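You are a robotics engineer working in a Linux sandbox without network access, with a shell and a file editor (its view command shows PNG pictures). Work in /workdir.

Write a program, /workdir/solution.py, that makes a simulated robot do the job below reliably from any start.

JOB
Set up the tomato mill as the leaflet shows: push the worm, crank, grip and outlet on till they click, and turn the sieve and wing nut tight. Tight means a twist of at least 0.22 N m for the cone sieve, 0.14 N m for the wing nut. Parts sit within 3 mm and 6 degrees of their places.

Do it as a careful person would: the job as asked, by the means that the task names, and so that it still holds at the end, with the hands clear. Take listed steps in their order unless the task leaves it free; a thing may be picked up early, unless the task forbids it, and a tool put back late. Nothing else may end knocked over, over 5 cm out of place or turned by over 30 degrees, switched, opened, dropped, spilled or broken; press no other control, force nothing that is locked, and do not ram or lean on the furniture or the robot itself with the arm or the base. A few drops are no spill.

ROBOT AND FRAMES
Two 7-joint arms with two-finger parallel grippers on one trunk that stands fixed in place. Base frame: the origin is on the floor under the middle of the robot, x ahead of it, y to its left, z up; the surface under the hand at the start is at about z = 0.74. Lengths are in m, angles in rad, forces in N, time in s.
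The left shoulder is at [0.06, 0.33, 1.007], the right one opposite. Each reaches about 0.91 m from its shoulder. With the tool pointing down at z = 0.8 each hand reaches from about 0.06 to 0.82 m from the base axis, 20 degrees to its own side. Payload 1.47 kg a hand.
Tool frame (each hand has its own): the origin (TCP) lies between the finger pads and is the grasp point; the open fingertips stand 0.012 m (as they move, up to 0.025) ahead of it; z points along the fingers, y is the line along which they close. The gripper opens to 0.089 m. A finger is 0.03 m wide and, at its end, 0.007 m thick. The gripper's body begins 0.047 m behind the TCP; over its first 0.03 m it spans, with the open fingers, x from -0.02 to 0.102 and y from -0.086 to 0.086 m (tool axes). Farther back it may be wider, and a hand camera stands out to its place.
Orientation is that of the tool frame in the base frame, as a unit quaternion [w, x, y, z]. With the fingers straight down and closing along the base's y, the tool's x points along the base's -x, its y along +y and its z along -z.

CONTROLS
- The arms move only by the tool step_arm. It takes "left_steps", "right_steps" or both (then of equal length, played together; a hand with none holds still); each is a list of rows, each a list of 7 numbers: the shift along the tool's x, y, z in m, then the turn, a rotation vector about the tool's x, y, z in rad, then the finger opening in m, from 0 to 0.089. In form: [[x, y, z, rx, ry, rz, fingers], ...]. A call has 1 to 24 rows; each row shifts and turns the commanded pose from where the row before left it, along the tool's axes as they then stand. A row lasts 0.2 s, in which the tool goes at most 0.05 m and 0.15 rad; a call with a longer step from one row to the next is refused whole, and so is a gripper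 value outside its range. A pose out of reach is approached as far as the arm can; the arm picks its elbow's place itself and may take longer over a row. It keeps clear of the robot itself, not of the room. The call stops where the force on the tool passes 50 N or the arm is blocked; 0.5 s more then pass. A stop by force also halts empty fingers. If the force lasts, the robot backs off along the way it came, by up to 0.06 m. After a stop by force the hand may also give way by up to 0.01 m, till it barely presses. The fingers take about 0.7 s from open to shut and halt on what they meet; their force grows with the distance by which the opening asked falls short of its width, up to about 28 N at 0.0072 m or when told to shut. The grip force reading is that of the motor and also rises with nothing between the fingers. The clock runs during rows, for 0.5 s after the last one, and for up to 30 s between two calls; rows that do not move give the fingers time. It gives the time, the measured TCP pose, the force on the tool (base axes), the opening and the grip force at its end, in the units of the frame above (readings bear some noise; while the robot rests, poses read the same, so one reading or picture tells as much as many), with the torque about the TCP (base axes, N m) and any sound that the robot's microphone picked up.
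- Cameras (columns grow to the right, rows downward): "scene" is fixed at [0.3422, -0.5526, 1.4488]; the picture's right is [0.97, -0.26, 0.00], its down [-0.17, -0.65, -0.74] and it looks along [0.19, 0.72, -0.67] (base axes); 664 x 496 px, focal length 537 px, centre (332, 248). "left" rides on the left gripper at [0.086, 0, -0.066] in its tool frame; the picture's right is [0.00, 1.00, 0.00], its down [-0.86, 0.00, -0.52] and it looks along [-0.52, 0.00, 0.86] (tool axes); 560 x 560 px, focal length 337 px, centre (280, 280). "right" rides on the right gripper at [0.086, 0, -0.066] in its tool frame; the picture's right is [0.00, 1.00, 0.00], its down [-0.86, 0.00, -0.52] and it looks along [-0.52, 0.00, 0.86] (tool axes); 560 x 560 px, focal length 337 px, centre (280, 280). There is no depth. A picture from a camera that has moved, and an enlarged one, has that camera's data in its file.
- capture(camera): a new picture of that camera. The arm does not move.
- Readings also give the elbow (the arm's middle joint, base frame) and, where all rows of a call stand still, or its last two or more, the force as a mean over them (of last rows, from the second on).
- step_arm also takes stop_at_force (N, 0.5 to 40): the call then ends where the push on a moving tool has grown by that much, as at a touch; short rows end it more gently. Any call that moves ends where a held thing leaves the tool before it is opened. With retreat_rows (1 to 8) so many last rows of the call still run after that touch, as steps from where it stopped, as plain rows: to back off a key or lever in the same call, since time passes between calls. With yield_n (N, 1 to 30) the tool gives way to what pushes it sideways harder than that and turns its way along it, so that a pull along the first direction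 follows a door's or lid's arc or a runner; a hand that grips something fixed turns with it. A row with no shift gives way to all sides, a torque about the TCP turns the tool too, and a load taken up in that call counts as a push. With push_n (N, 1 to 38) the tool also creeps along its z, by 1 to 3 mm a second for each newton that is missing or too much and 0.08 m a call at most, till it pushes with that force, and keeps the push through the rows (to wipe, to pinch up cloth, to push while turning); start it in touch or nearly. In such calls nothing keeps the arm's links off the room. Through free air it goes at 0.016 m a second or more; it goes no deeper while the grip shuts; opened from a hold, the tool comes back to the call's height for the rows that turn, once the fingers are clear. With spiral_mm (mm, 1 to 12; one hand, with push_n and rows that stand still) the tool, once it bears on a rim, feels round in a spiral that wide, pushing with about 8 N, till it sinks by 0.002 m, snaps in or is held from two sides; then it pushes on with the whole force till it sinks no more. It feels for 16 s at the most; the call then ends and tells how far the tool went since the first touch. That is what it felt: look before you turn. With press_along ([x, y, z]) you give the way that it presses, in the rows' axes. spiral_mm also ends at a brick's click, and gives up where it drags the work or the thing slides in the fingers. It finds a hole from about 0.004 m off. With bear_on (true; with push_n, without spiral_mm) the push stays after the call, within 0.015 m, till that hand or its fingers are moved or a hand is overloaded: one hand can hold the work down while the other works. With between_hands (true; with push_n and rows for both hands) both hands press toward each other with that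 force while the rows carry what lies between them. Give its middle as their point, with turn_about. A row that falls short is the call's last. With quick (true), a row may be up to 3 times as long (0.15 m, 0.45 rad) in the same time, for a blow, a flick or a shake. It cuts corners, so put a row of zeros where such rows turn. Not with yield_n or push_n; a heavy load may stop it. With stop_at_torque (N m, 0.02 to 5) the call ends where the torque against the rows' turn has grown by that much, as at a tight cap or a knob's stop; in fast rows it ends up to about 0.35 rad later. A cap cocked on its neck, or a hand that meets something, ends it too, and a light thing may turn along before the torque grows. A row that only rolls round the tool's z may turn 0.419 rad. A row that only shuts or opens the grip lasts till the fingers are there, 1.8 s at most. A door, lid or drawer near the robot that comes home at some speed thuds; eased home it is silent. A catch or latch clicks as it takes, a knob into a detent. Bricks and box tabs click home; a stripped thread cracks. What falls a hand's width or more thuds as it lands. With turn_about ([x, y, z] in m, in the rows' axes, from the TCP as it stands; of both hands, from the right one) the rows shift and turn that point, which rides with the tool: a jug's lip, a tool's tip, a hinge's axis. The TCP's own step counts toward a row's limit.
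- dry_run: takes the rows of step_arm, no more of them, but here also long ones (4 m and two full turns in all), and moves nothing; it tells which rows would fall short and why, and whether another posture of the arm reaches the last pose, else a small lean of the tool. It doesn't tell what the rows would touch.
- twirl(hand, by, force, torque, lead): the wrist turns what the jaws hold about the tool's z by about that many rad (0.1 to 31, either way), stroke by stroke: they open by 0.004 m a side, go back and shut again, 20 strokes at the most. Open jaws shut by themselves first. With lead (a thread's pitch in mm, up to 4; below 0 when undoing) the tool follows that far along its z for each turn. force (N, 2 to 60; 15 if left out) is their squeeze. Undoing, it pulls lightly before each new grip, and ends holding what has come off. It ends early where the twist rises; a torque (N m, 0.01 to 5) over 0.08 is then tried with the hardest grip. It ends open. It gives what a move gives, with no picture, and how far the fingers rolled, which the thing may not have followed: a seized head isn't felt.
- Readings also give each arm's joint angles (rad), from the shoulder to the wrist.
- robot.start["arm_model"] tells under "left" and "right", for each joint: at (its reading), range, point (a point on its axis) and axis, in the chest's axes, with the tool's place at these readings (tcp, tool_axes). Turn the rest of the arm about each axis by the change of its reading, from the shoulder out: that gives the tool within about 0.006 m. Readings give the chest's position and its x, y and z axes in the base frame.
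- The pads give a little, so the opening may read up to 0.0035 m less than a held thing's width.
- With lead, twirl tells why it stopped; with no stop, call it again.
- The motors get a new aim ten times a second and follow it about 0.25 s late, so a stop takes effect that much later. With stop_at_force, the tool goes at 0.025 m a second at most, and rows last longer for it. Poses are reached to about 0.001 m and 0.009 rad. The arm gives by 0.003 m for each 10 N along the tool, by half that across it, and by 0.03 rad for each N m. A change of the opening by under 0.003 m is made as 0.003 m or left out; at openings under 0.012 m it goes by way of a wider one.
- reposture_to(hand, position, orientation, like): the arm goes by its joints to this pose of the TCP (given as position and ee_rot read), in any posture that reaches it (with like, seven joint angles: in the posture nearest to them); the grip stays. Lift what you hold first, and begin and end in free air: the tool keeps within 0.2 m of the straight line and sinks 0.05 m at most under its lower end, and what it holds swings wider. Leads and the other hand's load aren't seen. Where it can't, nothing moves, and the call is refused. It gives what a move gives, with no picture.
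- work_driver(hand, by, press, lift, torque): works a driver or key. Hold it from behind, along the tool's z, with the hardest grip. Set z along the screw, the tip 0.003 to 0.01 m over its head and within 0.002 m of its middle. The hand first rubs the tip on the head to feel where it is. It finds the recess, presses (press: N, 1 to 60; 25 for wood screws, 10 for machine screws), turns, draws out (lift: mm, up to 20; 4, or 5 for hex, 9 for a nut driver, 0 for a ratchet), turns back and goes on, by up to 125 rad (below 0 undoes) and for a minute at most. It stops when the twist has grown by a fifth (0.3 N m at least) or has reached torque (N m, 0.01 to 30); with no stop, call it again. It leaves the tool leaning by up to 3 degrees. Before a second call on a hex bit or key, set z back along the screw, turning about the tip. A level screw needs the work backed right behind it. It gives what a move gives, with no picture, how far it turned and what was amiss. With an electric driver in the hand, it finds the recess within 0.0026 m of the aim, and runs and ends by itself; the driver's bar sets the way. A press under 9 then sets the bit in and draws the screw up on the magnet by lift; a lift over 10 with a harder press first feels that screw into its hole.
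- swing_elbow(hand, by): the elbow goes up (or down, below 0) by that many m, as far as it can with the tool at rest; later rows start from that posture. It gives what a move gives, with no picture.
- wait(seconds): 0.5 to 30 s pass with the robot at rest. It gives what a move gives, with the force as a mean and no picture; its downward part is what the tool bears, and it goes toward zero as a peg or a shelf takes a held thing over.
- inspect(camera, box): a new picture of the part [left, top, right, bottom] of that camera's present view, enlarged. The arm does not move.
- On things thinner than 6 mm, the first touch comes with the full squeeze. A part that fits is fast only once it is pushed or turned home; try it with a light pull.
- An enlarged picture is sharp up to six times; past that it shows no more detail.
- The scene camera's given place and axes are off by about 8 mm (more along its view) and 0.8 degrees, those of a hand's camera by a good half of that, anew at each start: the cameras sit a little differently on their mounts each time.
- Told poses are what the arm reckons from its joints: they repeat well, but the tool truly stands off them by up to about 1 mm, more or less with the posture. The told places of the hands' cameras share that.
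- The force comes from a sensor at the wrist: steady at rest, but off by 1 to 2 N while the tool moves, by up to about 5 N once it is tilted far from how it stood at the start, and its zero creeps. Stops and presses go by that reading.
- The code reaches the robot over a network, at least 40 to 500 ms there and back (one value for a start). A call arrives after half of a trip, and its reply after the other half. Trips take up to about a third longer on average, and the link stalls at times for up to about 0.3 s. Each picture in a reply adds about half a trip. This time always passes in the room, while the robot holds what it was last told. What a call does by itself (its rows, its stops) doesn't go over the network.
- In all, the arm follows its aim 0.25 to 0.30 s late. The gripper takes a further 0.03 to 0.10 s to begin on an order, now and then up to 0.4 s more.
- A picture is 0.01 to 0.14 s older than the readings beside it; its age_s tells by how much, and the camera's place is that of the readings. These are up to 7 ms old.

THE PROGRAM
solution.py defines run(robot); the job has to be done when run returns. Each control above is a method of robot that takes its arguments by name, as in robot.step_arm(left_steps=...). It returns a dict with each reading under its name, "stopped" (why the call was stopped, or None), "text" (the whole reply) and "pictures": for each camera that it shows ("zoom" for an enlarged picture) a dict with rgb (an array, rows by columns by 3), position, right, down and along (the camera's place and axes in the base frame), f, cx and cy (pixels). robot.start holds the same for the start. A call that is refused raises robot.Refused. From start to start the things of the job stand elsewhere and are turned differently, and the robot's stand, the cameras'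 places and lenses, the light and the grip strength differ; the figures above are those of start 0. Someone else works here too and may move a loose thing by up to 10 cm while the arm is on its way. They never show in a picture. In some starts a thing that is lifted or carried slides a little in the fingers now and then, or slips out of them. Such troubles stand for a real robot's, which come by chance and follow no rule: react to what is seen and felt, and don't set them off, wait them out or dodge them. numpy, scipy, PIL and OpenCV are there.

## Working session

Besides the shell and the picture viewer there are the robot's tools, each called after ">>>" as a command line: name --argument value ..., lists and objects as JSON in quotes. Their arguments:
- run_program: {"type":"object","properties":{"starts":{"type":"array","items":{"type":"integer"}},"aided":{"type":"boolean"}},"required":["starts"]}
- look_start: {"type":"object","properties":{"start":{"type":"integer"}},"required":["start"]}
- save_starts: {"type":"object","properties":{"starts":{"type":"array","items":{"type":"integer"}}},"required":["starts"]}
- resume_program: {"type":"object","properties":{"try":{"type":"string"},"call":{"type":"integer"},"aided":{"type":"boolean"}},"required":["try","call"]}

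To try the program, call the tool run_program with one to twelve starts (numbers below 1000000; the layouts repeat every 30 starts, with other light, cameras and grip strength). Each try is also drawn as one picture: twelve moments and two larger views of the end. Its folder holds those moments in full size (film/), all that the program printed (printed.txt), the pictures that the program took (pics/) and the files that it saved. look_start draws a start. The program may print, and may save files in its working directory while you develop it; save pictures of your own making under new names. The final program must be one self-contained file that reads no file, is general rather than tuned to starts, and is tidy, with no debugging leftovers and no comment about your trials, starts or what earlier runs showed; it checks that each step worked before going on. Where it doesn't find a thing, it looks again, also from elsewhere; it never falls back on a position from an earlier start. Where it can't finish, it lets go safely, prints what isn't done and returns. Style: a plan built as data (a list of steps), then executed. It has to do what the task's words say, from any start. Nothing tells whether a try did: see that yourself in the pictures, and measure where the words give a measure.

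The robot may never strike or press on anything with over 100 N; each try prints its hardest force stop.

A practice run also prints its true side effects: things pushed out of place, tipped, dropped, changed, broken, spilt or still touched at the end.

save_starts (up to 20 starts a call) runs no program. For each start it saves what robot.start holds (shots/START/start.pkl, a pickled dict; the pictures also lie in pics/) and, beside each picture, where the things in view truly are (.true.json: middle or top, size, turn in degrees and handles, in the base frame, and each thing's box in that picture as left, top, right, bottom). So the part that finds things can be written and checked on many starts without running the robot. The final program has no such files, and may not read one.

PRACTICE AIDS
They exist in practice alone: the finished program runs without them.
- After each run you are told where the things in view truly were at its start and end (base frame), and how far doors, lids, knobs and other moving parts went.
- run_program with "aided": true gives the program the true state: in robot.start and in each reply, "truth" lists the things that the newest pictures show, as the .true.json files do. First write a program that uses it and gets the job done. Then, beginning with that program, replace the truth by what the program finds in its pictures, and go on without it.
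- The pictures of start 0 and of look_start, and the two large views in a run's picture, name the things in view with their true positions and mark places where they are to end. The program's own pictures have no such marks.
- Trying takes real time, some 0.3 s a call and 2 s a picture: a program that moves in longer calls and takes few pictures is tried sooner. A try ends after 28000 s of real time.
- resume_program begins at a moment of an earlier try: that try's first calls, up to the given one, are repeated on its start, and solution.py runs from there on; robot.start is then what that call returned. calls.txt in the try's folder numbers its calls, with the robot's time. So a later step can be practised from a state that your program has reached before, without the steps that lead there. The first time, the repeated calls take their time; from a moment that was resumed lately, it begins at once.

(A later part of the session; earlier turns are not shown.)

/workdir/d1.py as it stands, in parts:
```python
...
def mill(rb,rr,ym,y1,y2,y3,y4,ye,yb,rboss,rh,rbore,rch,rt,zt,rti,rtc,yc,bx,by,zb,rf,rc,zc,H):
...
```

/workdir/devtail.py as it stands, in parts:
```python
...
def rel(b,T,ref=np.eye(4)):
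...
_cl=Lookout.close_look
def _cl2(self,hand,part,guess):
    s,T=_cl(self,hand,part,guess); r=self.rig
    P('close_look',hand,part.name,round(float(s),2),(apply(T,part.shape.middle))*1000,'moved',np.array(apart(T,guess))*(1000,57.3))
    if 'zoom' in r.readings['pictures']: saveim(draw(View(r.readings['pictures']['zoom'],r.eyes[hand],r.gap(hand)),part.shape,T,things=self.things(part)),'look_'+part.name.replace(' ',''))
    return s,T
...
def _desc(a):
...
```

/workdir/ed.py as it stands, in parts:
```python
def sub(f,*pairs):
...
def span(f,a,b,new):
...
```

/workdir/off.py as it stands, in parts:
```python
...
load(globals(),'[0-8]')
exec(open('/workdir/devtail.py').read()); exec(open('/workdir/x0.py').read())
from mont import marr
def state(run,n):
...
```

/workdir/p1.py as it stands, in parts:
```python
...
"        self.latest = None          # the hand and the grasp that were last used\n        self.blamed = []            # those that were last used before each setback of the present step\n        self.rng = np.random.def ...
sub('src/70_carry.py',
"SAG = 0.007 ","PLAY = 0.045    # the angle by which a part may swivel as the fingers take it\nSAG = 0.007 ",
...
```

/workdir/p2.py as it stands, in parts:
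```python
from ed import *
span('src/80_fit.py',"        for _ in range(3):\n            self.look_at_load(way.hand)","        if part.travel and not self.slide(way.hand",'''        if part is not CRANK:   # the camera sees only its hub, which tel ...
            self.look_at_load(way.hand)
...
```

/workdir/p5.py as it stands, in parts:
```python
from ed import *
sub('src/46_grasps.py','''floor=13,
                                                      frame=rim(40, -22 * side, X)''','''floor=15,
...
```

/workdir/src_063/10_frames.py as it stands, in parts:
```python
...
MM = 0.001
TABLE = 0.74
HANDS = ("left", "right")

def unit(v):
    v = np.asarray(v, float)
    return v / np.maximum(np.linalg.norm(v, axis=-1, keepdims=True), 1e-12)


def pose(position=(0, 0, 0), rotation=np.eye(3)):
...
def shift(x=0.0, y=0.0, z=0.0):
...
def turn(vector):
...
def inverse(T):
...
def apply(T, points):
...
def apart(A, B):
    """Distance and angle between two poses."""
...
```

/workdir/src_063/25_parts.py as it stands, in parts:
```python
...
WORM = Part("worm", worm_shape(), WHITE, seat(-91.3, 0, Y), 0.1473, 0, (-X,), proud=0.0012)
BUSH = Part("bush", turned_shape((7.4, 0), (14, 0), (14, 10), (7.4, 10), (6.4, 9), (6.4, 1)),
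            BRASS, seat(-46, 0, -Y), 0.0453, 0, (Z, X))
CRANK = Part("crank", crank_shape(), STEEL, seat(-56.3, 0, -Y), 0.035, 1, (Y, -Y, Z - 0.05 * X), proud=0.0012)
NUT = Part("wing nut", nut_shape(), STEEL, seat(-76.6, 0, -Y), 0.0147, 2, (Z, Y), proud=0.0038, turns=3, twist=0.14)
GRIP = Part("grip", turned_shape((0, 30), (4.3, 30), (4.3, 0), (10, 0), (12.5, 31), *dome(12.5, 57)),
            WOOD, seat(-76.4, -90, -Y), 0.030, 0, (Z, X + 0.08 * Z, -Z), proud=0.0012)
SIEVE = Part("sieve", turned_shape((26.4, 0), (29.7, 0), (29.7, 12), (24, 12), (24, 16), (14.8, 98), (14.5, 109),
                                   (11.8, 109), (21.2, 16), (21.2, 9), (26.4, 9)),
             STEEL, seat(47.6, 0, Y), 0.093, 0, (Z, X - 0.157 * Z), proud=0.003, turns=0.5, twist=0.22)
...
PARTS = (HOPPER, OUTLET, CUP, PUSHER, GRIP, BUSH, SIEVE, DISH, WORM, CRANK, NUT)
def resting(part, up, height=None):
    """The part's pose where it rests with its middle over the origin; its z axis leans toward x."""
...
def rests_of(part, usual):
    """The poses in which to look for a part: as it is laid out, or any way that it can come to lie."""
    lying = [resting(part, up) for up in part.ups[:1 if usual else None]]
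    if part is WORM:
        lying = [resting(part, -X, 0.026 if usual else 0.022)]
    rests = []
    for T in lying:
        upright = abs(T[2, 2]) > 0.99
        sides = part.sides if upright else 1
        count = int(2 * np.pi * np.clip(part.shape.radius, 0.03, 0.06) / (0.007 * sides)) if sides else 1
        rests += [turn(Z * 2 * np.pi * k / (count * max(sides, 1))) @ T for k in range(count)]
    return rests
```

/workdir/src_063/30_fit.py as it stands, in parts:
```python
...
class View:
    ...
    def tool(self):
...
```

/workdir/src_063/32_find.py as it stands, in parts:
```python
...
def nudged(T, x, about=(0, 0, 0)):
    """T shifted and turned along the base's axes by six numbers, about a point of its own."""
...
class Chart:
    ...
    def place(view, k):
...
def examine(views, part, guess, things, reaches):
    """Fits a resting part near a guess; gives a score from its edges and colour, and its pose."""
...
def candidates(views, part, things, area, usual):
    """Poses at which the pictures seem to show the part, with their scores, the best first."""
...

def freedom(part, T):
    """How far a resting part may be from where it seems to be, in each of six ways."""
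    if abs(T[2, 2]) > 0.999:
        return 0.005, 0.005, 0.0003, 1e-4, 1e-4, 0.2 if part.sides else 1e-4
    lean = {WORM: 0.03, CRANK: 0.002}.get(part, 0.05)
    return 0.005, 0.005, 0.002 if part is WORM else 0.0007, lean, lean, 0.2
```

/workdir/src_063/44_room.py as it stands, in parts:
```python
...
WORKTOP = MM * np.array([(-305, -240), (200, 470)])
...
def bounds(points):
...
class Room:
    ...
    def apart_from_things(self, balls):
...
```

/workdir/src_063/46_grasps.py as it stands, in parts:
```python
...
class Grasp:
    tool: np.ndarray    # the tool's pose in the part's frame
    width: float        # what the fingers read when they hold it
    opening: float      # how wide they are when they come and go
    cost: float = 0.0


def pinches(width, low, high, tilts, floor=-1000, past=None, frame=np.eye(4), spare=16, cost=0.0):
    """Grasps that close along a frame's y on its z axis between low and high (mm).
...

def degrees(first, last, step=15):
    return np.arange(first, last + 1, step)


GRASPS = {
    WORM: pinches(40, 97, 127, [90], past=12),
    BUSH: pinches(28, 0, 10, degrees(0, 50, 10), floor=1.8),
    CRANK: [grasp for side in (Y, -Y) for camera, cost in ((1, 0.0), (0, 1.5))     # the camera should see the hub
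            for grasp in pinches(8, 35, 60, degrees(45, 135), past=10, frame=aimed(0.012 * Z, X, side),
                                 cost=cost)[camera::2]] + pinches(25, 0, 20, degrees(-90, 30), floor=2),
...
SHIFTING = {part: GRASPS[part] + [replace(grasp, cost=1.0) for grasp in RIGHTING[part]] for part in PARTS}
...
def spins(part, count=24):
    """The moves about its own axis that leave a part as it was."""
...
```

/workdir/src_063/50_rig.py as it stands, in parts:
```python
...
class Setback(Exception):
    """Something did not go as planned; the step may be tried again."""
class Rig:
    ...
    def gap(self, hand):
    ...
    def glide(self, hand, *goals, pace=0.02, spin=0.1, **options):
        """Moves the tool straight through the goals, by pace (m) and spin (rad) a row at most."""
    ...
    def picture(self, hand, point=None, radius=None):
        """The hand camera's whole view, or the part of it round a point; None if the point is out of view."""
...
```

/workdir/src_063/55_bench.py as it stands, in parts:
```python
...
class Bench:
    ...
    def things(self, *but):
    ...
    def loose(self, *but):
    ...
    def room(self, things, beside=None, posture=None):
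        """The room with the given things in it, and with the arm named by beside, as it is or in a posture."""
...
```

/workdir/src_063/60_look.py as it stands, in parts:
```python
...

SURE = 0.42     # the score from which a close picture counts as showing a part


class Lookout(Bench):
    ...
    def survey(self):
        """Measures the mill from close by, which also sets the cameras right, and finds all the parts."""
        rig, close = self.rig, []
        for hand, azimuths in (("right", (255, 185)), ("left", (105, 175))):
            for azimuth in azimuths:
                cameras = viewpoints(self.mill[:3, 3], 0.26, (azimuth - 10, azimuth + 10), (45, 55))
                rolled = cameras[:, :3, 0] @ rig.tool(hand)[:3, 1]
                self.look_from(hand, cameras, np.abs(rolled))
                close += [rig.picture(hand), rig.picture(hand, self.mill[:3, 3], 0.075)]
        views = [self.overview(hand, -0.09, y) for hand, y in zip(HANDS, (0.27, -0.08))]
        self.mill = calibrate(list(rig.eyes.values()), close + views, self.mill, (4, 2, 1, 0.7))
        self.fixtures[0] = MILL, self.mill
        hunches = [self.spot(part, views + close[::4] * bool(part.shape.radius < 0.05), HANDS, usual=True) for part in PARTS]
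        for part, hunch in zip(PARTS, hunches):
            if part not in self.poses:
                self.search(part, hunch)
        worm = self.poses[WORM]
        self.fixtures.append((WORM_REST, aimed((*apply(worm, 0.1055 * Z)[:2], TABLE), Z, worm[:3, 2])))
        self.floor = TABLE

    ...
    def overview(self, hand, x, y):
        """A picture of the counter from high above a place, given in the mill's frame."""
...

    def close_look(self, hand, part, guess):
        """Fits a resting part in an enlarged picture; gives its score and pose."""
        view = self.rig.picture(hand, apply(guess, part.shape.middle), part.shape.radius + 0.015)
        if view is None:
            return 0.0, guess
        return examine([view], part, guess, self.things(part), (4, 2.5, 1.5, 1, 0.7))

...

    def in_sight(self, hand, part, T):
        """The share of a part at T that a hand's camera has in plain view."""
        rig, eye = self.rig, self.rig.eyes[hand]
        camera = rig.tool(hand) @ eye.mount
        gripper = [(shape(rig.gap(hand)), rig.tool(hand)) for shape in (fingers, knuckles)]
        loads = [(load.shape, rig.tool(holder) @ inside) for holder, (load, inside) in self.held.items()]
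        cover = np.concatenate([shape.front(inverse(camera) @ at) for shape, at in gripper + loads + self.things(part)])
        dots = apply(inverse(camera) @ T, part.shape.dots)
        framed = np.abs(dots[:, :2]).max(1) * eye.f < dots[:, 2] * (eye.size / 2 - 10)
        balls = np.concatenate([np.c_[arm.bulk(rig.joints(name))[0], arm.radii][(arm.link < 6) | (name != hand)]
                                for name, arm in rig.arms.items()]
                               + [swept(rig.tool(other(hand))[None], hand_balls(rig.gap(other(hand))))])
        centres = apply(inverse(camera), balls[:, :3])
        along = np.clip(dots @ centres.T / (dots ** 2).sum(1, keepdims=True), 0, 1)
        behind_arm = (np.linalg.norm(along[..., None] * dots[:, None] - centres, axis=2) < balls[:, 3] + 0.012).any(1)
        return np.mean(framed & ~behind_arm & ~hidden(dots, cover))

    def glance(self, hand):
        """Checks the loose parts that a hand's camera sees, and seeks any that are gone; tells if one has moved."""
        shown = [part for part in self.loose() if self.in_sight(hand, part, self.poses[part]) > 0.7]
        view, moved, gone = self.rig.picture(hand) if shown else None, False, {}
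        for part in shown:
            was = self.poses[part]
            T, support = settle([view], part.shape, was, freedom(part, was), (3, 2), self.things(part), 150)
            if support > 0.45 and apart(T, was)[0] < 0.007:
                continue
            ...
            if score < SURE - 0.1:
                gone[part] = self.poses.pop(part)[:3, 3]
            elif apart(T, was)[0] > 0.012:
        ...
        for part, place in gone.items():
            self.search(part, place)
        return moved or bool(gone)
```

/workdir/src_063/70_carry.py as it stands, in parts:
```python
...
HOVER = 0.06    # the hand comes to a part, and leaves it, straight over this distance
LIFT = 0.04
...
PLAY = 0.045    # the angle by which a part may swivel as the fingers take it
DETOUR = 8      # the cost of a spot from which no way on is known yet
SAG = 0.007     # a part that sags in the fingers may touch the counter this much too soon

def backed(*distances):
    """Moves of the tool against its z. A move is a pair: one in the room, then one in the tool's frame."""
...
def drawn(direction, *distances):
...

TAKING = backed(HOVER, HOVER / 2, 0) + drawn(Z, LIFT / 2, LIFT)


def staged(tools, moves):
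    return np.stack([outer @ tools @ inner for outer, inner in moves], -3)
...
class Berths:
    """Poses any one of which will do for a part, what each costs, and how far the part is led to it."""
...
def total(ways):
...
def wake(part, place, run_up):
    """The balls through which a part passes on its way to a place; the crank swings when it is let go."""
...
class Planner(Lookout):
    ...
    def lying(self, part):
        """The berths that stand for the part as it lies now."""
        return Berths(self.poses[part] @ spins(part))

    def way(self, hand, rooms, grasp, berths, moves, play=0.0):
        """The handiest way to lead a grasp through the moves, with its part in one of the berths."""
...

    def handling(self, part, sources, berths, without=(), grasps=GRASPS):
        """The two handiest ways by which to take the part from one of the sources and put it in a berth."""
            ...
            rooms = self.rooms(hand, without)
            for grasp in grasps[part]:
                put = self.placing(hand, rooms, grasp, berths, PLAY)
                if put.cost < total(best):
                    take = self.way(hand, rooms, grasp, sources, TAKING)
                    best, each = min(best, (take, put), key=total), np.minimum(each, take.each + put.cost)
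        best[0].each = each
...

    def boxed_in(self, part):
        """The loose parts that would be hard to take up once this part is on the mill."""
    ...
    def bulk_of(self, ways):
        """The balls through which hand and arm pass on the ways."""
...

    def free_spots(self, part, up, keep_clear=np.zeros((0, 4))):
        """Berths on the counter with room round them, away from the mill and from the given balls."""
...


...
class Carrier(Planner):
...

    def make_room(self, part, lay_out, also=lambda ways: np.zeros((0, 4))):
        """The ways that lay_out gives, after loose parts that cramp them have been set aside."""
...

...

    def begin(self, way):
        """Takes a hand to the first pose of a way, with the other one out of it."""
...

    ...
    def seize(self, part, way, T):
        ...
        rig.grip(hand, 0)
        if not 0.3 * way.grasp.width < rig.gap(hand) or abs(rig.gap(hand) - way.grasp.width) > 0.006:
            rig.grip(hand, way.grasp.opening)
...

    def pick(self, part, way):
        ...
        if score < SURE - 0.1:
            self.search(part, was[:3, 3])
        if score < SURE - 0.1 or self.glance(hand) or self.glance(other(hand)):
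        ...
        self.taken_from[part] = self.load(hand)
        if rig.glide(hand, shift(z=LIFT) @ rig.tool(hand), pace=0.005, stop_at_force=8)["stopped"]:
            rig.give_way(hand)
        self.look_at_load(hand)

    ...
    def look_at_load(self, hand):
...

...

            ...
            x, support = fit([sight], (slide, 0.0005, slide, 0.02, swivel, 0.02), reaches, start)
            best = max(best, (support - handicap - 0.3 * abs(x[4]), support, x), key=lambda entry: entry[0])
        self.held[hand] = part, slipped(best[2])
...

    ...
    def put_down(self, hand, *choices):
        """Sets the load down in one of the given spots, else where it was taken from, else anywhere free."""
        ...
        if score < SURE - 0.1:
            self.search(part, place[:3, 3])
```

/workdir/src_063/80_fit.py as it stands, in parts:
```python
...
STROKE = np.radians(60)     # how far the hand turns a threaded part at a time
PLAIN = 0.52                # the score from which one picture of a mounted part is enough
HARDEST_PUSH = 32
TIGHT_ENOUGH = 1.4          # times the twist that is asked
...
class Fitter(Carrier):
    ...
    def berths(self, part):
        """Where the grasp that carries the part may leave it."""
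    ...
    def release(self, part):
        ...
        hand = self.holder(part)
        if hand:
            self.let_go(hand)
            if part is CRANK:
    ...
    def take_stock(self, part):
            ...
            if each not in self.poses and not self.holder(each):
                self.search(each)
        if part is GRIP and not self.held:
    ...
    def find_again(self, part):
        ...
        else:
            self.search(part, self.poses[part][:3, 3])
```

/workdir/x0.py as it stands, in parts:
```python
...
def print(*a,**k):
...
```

View /workdir/v/m1.png

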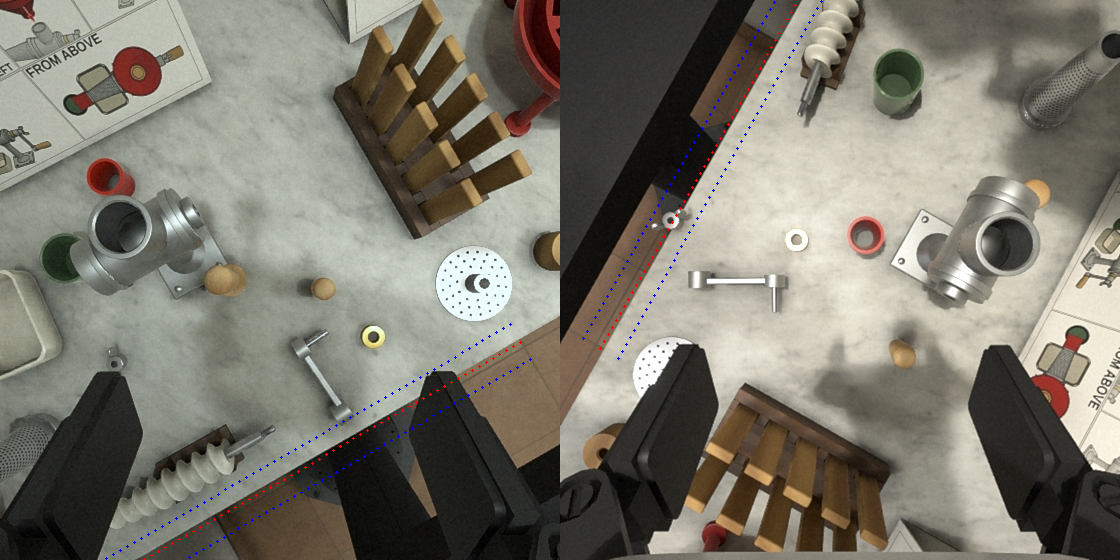

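```bash
cd /workdir && python - <<'E'
from ed import *
f='src/32_find.py'
sub(f,'''def freedom(part, T):''','''def end_for_end(part, T):
    """The poses with its ends swapped that a resting part may have instead of T."""
    if abs(T[2, 2]) < 0.2 and part.sides != 1:
        return [nudged(T, np.r_[0, 0, 0, np.pi * Z], part.shape.middle)]
    if abs(T[2, 2]) > 0.99 and part.ups[-1][2] < 0 == part.ups[-1][0]:
        return [nudged(T, np.r_[0, 0, 0, np.pi * X], part.shape.middle)]
    return []


def freedom(part, T):''',
'''    lean = {WORM: 0.03, CRANK: 0.002}.get(part, 0.05)
    return 0.005, 0.005, 0.002 if part is WORM else 0.0007, lean, lean, 0.2''',
'''    lean = {WORM: 0.03, CRANK: 0.002}.get(part, 0.05) + 0.2 * np.abs(T[:2, 2]) * (part is NUT)
    return 0.005, 0.005, 0.002 if part is WORM else 0.0007, *lean, 0.2''')
sub(f,"part.ups[-1][2] < 0 == part.ups[-1][0]:","np.array_equal(part.ups[-1], -Z):")
sub('src/25_parts.py','''    rests = []
''','''    if part is NUT and not usual:
        lying += [resting(part, Y + 0.3 * side * X) for side in (1, -1)]
    rests = []
''')
f='src/60_look.py'
sub(f,'''SURE = 0.42     # the score from which a close picture counts as showing a part
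''','''SURE = 0.42     # the score from which a close picture counts as showing a part
PLAIN = 0.52    # the score from which one picture of a part is enough
''','''        hunches = [self.spot(part, views + close[::4] * bool(part.shape.radius < 0.05), HANDS, usual=True) for part in PARTS]
        for part, hunch in zip(PARTS, hunches):
            if part not in self.poses:
                self.search(part, hunch)
''','''        hunches = {}
        for part in PARTS:
            score, T = self.spot(part, views + close[::4] * bool(part.shape.radius < 0.05), HANDS, usual=True)
            (self.poses if score > SURE else hunches)[part] = T
        for part, hunch in hunches.items():
            self.search(part, hunch)
''',"gone[part] = self.poses.pop(part)[:3, 3]","gone[part] = self.poses.pop(part)")
span(f,"    def close_look(","    def in_sight(",'''    def close_look(self, hand, part, guess, *rivals):
        """Fits a resting part in an enlarged picture; gives its score and pose. A rival has to fit clearly better."""
        view = self.rig.picture(hand, apply(guess, part.shape.middle), part.shape.radius + 0.015)
        best = 0.0, guess
        for start in (guess, *rivals) if view else ():
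            score, T = examine([view], part, start, self.things(part), (4, 2.5, 1.5, 1, 0.7))
            best = (score, T) if score > best[0] + 0.04 else best
        return best

    def spot(self, part, views, hands, usual, fallen=False):
        """Seeks the part in pictures, and has the hands look closely where it seems to be; gives a score and a pose."""
        best = 0.0, self.mill
        for score, guess in candidates(views, part, self.things(part), self.mill[:2, 3] + WORKTOP, usual):
            for hand in sorted(hands, key=lambda hand: apart(self.rig.tool(hand), guess)[0]):
                if score > 0.2 and best[0] < PLAIN:
                    best = max(best, self.close_look(hand, part, guess, *end_for_end(part, guess) * fallen), key=first)
        return best

    def search(self, part, near):
        """Looks for a part from several places, first near the given pose."""
        self.poses.pop(part, None)
        start = np.clip((inverse(self.mill) @ near)[:2, 3], (-0.2, -0.15), (0.04, 0.33))
        places = [start, (-0.15, -0.08), (-0.15, 0.25), (0.06, -0.1), (0.06, 0.2), (-0.2, 0.08), (0.0, 0.35)]
        best = 0.0, near
        for x, y in sorted(places, key=lambda place: np.linalg.norm(place - start)):
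            hand = "left" if self.mill[1, 3] + y > 0.1 else "right"
            with contextlib.suppress(Setback):
                view = self.overview(hand, x, y)
                for usual in (True, False):
                    if best[0] < PLAIN + 0.1:
                        best = max(best, self.spot(part, [view], [hand], usual, fallen=True), key=first)
            if best[0] > PLAIN:
                break
        if best[0] < SURE:
            raise Setback(f"the {part.name} is nowhere to be seen")
        self.poses[part] = best[1]

''')
sub('src/80_fit.py',"PLAIN = 0.52                # the score from which one picture of a mounted part is enough\n","","self.search(each)","self.search(each, self.taken_from.get(each, self.mill))","self.search(part, self.poses[part][:3, 3])","self.search(part, self.poses[part])")
f='src/70_carry.py'
sub(f,"self.search(part, was[:3, 3])","self.search(part, was)","self.search(part, place[:3, 3])","self.search(part, place)",
"DETOUR = 8      # the cost of a spot from which no way on is known yet\n","",
'''TAKING = backed(HOVER, HOVER / 2, 0) + drawn(Z, LIFT / 2, LIFT)
''','''TAKING = backed(HOVER, HOVER / 2, 0) + drawn(Z, LIFT / 2, LIFT)
PULLING = backed(HOVER, HOVER / 2, 0, HOVER)
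NOTHING = np.zeros((0, 4))
''','''        return Berths(self.poses[part] @ spins(part))
''','''        T = self.poses[part]
        if part is NUT and part not in self.mounted and abs(T[2, 2]) < 0.5:     # level fingers, however its wings lean
            T = T @ turn(Z * np.arctan2(-T[2, 0], T[2, 1]))
        return Berths(T @ spins(part))
''',"without=(), grasps=GRASPS):","without=(), grasps=None, taking=TAKING):","for grasp in grasps[part]:","for grasp in GRASPS[part] if grasps is None else grasps:","take = self.way(hand, rooms, grasp, sources, TAKING)","take = self.way(hand, rooms, grasp, sources, taking)",
"keep_clear=np.zeros((0, 4))):","keep_clear=NOTHING):")
span(f,"    def make_room(","    def begin(",'''    def make_room(self, part, lay_out, also=lambda ways: NOTHING):
        """The ways that lay_out gives, after loose parts that cramp them have been set aside."""
        ways, ease, movable = lay_out(()), 1 if len(self.blamed) < 2 else 0.3, self.loose(part)
        while movable and total(ways) > 1.3 * ease * len(ways):
            ideal = lay_out(movable)
            if not total(ideal) + 1.5 * ease < total(ways):
                break
            balls = np.concatenate([self.bulk_of(ideal), also(ideal)])
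            distance, nearest = min(((self.room([(each.shape, self.poses[each])]).apart_from_things(balls), each)
                                     for each in movable), key=first)
            if distance > 0.025:
                break
            movable.remove(nearest)
            if self.clear_away(nearest, balls):
                ways = lay_out(())
        return ways

    def set_aside(self, part, choices, worth=np.inf, rough=False):
        """Moves a loose part to the handiest of several sets of spots, if that is worth it; tells whether it was."""
        T = self.poses[part]
        sources, how = (Berths(T[None]), (tugs(part, T), PULLING)) if rough else (self.lying(part), (SHIFTING[part],))
        options = [(self.handling(part, sources, spots, (), *how), spots) for spots in choices]
        (take, put), spots = min(options, key=lambda option: total(option[0]))
        if not total((take, put)) < worth:
            return False
        self.pick(part, take)
        self.put_down(take.hand, spots)
        return True

    def clear_away(self, part, keep_clear=NOTHING):
        """Moves a loose part to a free spot as it rests, if need be by a rough grasp; tells whether it could."""
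        up = max(part.ups, key=lambda up: (self.lying(part).poses[:, 2, :3] @ unit(up)).max())
        return (self.set_aside(part, [self.free_spots(part, up, keep_clear)])
                or self.set_aside(part, [self.free_spots(part, self.poses[part][2, :3], keep_clear)], rough=True))

    def stopovers(self, part, berths):
        """For each way that the part can rest: free spots, at the cost of going on from there to the berths."""
        choices = []
        for up in part.ups:
            spots = self.free_spots(part, up)
            take, _ = self.make_room(part, lambda without: self.handling(part, spots, berths, without))
            if choices and not np.isfinite(take.cost):
                take, _ = self.handling(part, spots, choices[-1], (), SHIFTING[part])
            looks = spots.poses[:, :3, 0 if part.sides else 2:].reshape(len(spots.poses), -1)
            onward = np.where(cdist(looks, looks) < 1e-4, take.each, np.inf).min(1)
            choices.append(Berths(spots.poses, onward + 0.3 * len(choices), spots.run_up))
        return choices

    def fetch(self, part, berths):
        """Takes the part up so that it can go to one of the berths, by way of free spots if need be."""
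        for each in self.boxed_in(part) if part.travel else ():
            self.clear_away(each, wake(part, berths.poses[0], berths.run_up))
        for moved in range(5):
            take, put = self.make_room(part, lambda without: self.handling(part, self.lying(part), berths, without),
                                       lambda ways: wake(part, ways[1].place, berths.run_up))
            if total((take, put)) > 4 and self.set_aside(part, self.stopovers(part, berths), total((take, put))):
                continue
            if np.isfinite(total((take, put))):
                self.pick(part, take)
                return take.hand
            if moved or not self.clear_away(part):
                break
        raise Setback(f"no hand can bring the {part.name} to its place")

''')
sub(f,"abs(rig.gap(hand) - way.grasp.width) > 0.006:","abs(rig.gap(hand) - way.grasp.width) > way.grasp.doubt:",
"""        if rig.glide(hand, shift(z=LIFT) @ rig.tool(hand), pace=0.005, stop_at_force=8)["stopped"]:
""","""        away = way.tools[-1] @ inverse(way.tools[2])
        if rig.glide(hand, away @ rig.tool(hand), pace=0.005, stop_at_force=8)["stopped"]:
""")
f='src/46_grasps.py'
sub(f,"""    cost: float = 0.0
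""","""    cost: float = 0.0
    doubt: float = 0.006    # by how much the fingers may read otherwise
""","def degrees(",'''def tugs(part, T):
    """Rough grasps from all sides on a part that rests at T; it turns as the fingers shut."""
    grasps = []
    for yaw, floor in itertools.product(np.radians(degrees(0, 345)), (2, 9)):
        level = turn(Z * (yaw + np.arctan2(T[1, 2], T[0, 2])))
        low, high = bounds(apply(inverse(level) @ T, part.shape.corners))
        _, width, height = (high - low) / MM
        if width < 78 and height > floor + 6:
            grasps += pinches(round(width), floor, height, (0, 25, 45, 60, 72), floor, spare=10, cost=(width + floor) / 30,
                              frame=inverse(T) @ level @ shift(*(low + high)[:2] / 2, TABLE))
    return [replace(grasp, doubt=grasp.width) for grasp in grasps]


def degrees(''')
sub('src/10_frames.py','''def unit(v):''','''def first(entry):
    return entry[0]


def unit(v):''')
import glob
for g in glob.glob('src/*.py'):
    s=open(g).read(); open(g,'w').write(s.replace("key=lambda entry: entry[0]","key=first"))
sub('devtail.py',"def _cl2(self,hand,part,guess):\n    s,T=_cl(self,hand,part,guess)","def _cl2(self,hand,part,guess,*a):\n    s,T=_cl(self,hand,part,guess,*a)")
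sub('x1.py',"    if hand:\n","    if hand in BB[0].held:\n")
E
grep -n "\bfirst\b" src/*.py | grep -v "key=first" | cut -c1-130
cat > t38.py <<'E'
from off import *; from off import _desc
import io,contextlib
for r,n,p in (('063_start10',361,NUT),('063_start11',397,NUT),('063_start12',195,BUSH),('063_start5',416,NUT),('063_start7',729,GRIP),('063_start9',965,GRIP),('060_start24',385,GRIP),('062_start0',551,SIEVE),('062_start6',118,WORM)):
    b=state(r,n); T=b.poses[p]; t=time.time()
    with contextlib.redirect_stdout(io.StringIO()):
        up = max(p.ups, key=lambda up: (b.lying(p).poses[:, 2, :3] @ unit(up)).max())
        w0=b.handling(p,b.lying(p),b.free_spots(p,p.ups[0]),(),SHIFTING[p])
        w1=b.handling(p,b.lying(p),b.free_spots(p,up),(),SHIFTING[p]); t=time.time()
        w2=b.handling(p,Berths(T[None]),b.free_spots(p,T[2,:3]),(),tugs(p,T),PULLING)
    print(r,p.name,np.round(rel(b,T@pose(p.shape.middle))[:2]),'%.1f %.1f'%(total(w0),total(w1)),_desc(w2[0]),'%.0fs'%(time.time()-t),flush=True)
E
timeout 550 python t38.py
```

```text
src/10_frames.py:9:def first(entry):
src/10_frames.py:48:    """The pose made of a shift (first three numbers) and a rotation vector."""
src/20_shapes.py:112:    first, second = np.roll(arms, -1, 1), np.roll(arms, -2, 1)
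src/20_shapes.py:113:    share = first[..., 0] * second[..., 1] - first[..., 1] * second[..., 0]
src/25_parts.py:75:    ups: tuple          # the directions that can point up where it rests, the usual one first
src/32_find.py:150:    """Poses at which the pictures seem to show the part, with their scores, the best first."""
src/42_body.py:99:        first, second = self.pairs
src/42_body.py:100:        own = np.linalg.norm(centres[:, first] - centres[:, second], axis=2) - self.radii[first] - self.radii[s
src/44_room.py:65:    first, way = arm.postures(ways[:, 0])
src/44_room.py:66:    habit = 0.03 * ((first - now) ** 2) @ (0.5, 1, 0.5, 1, 1, 1, 0.3) + 0.02 * first ** 2 @ (1, 3, 1, 0, 2, 0, 0
src/44_room.py:67:    q, worst = first, np.zeros(len(first))
src/44_room.py:72:        first, way, habit, q, worst = (values[alive] for values in (first, way, habit, q, worst))
src/44_room.py:74:    costs[way[order]], best[way[order]] = (habit + worst)[order], first[order]
src/46_grasps.py:75:def degrees(first, last, step=15):
src/46_grasps.py:76:    return np.arange(first, last + 1, step)
src/50_rig.py:64:        for first in range(0, len(steps), 24):
src/50_rig.py:65:            reply = self.rows(hand, steps[first:first + 24], **options)
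src/55_bench.py:66:        """Takes an arm to a posture. The other arm is parked first if it is in the way."""
src/60_look.py:82:        """Looks for a part from several places, first near the given pose."""
src/70_carry.py:245:        """Takes a hand to the first pose of a way, with the other one out of it."""
063_start10 wing nut [-10.  91.] inf inf Way(inf) 156s
063_start11 wing nut [ -84. -116.] inf 1.8 Way(0.67 right w25 tilt90 at [ -83. -104. -120.] z [ 0. -0. -1.]) 176s
063_start12 bush [141.  46.] inf inf Way(inf) 50s
```

```bash
cd /workdir && ls && wc -l src/*.py && cat mk.sh && diff -r src src_063 | wc -l
```

```text
__pycache__
armv.py
ba.py
c1.py
c2.py
c3.py
cal.pkl
d1.py
d2.py
d3.py
dev.py
devtail.py
df.py
dims.py
dv.py
e1.py
e2.py
e3.py
e4.py
ed.py
full.py
kin.py
lf.py
lg
lib0.py
mills.pkl
mk.sh
mont.py
o1.txt
o2.txt
off.py
ortho.py
ov
ov2
p1.py
p2.py
p3.py
p4.py
p5.py
pics
prof.py
ref0.pkl
runs
sh
shots
solution.py
src
src_057
src_063
src_bak1
start0
surv.pkl
t1.py
t10.py
t11.py
t12.py
t13.py
t14.py
t15.py
t16.py
t2.py
t20.py
t21.py
t22.py
t3.py
t30.py
t31.py
t32.py
t33.py
t34.py
t35.py
t36.py
t37.py
t38.py
t4.py
t5.py
t6.py
t7.py
t8.py
t9.py
v
x0.py
x1.py
    15 src/00_head.py
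    73 src/10_frames.py
   121 src/20_shapes.py
   128 src/25_parts.py
    32 src/27_hand.py
   146 src/30_fit.py
   178 src/32_find.py
    55 src/40_chain.py
   110 src/42_body.py
   147 src/44_room.py
   128 src/46_grasps.py
   152 src/50_rig.py
   115 src/55_bench.py
   135 src/60_look.py
   410 src/70_carry.py
   283 src/80_fit.py
    47 src/85_plan.py
     6 src/90_run.py
  2281 total
#!/bin/bash
cd /workdir; cat src/[0-8]*.py devtail.py $1 > solution.py; python -m py_compile solution.py
277
```

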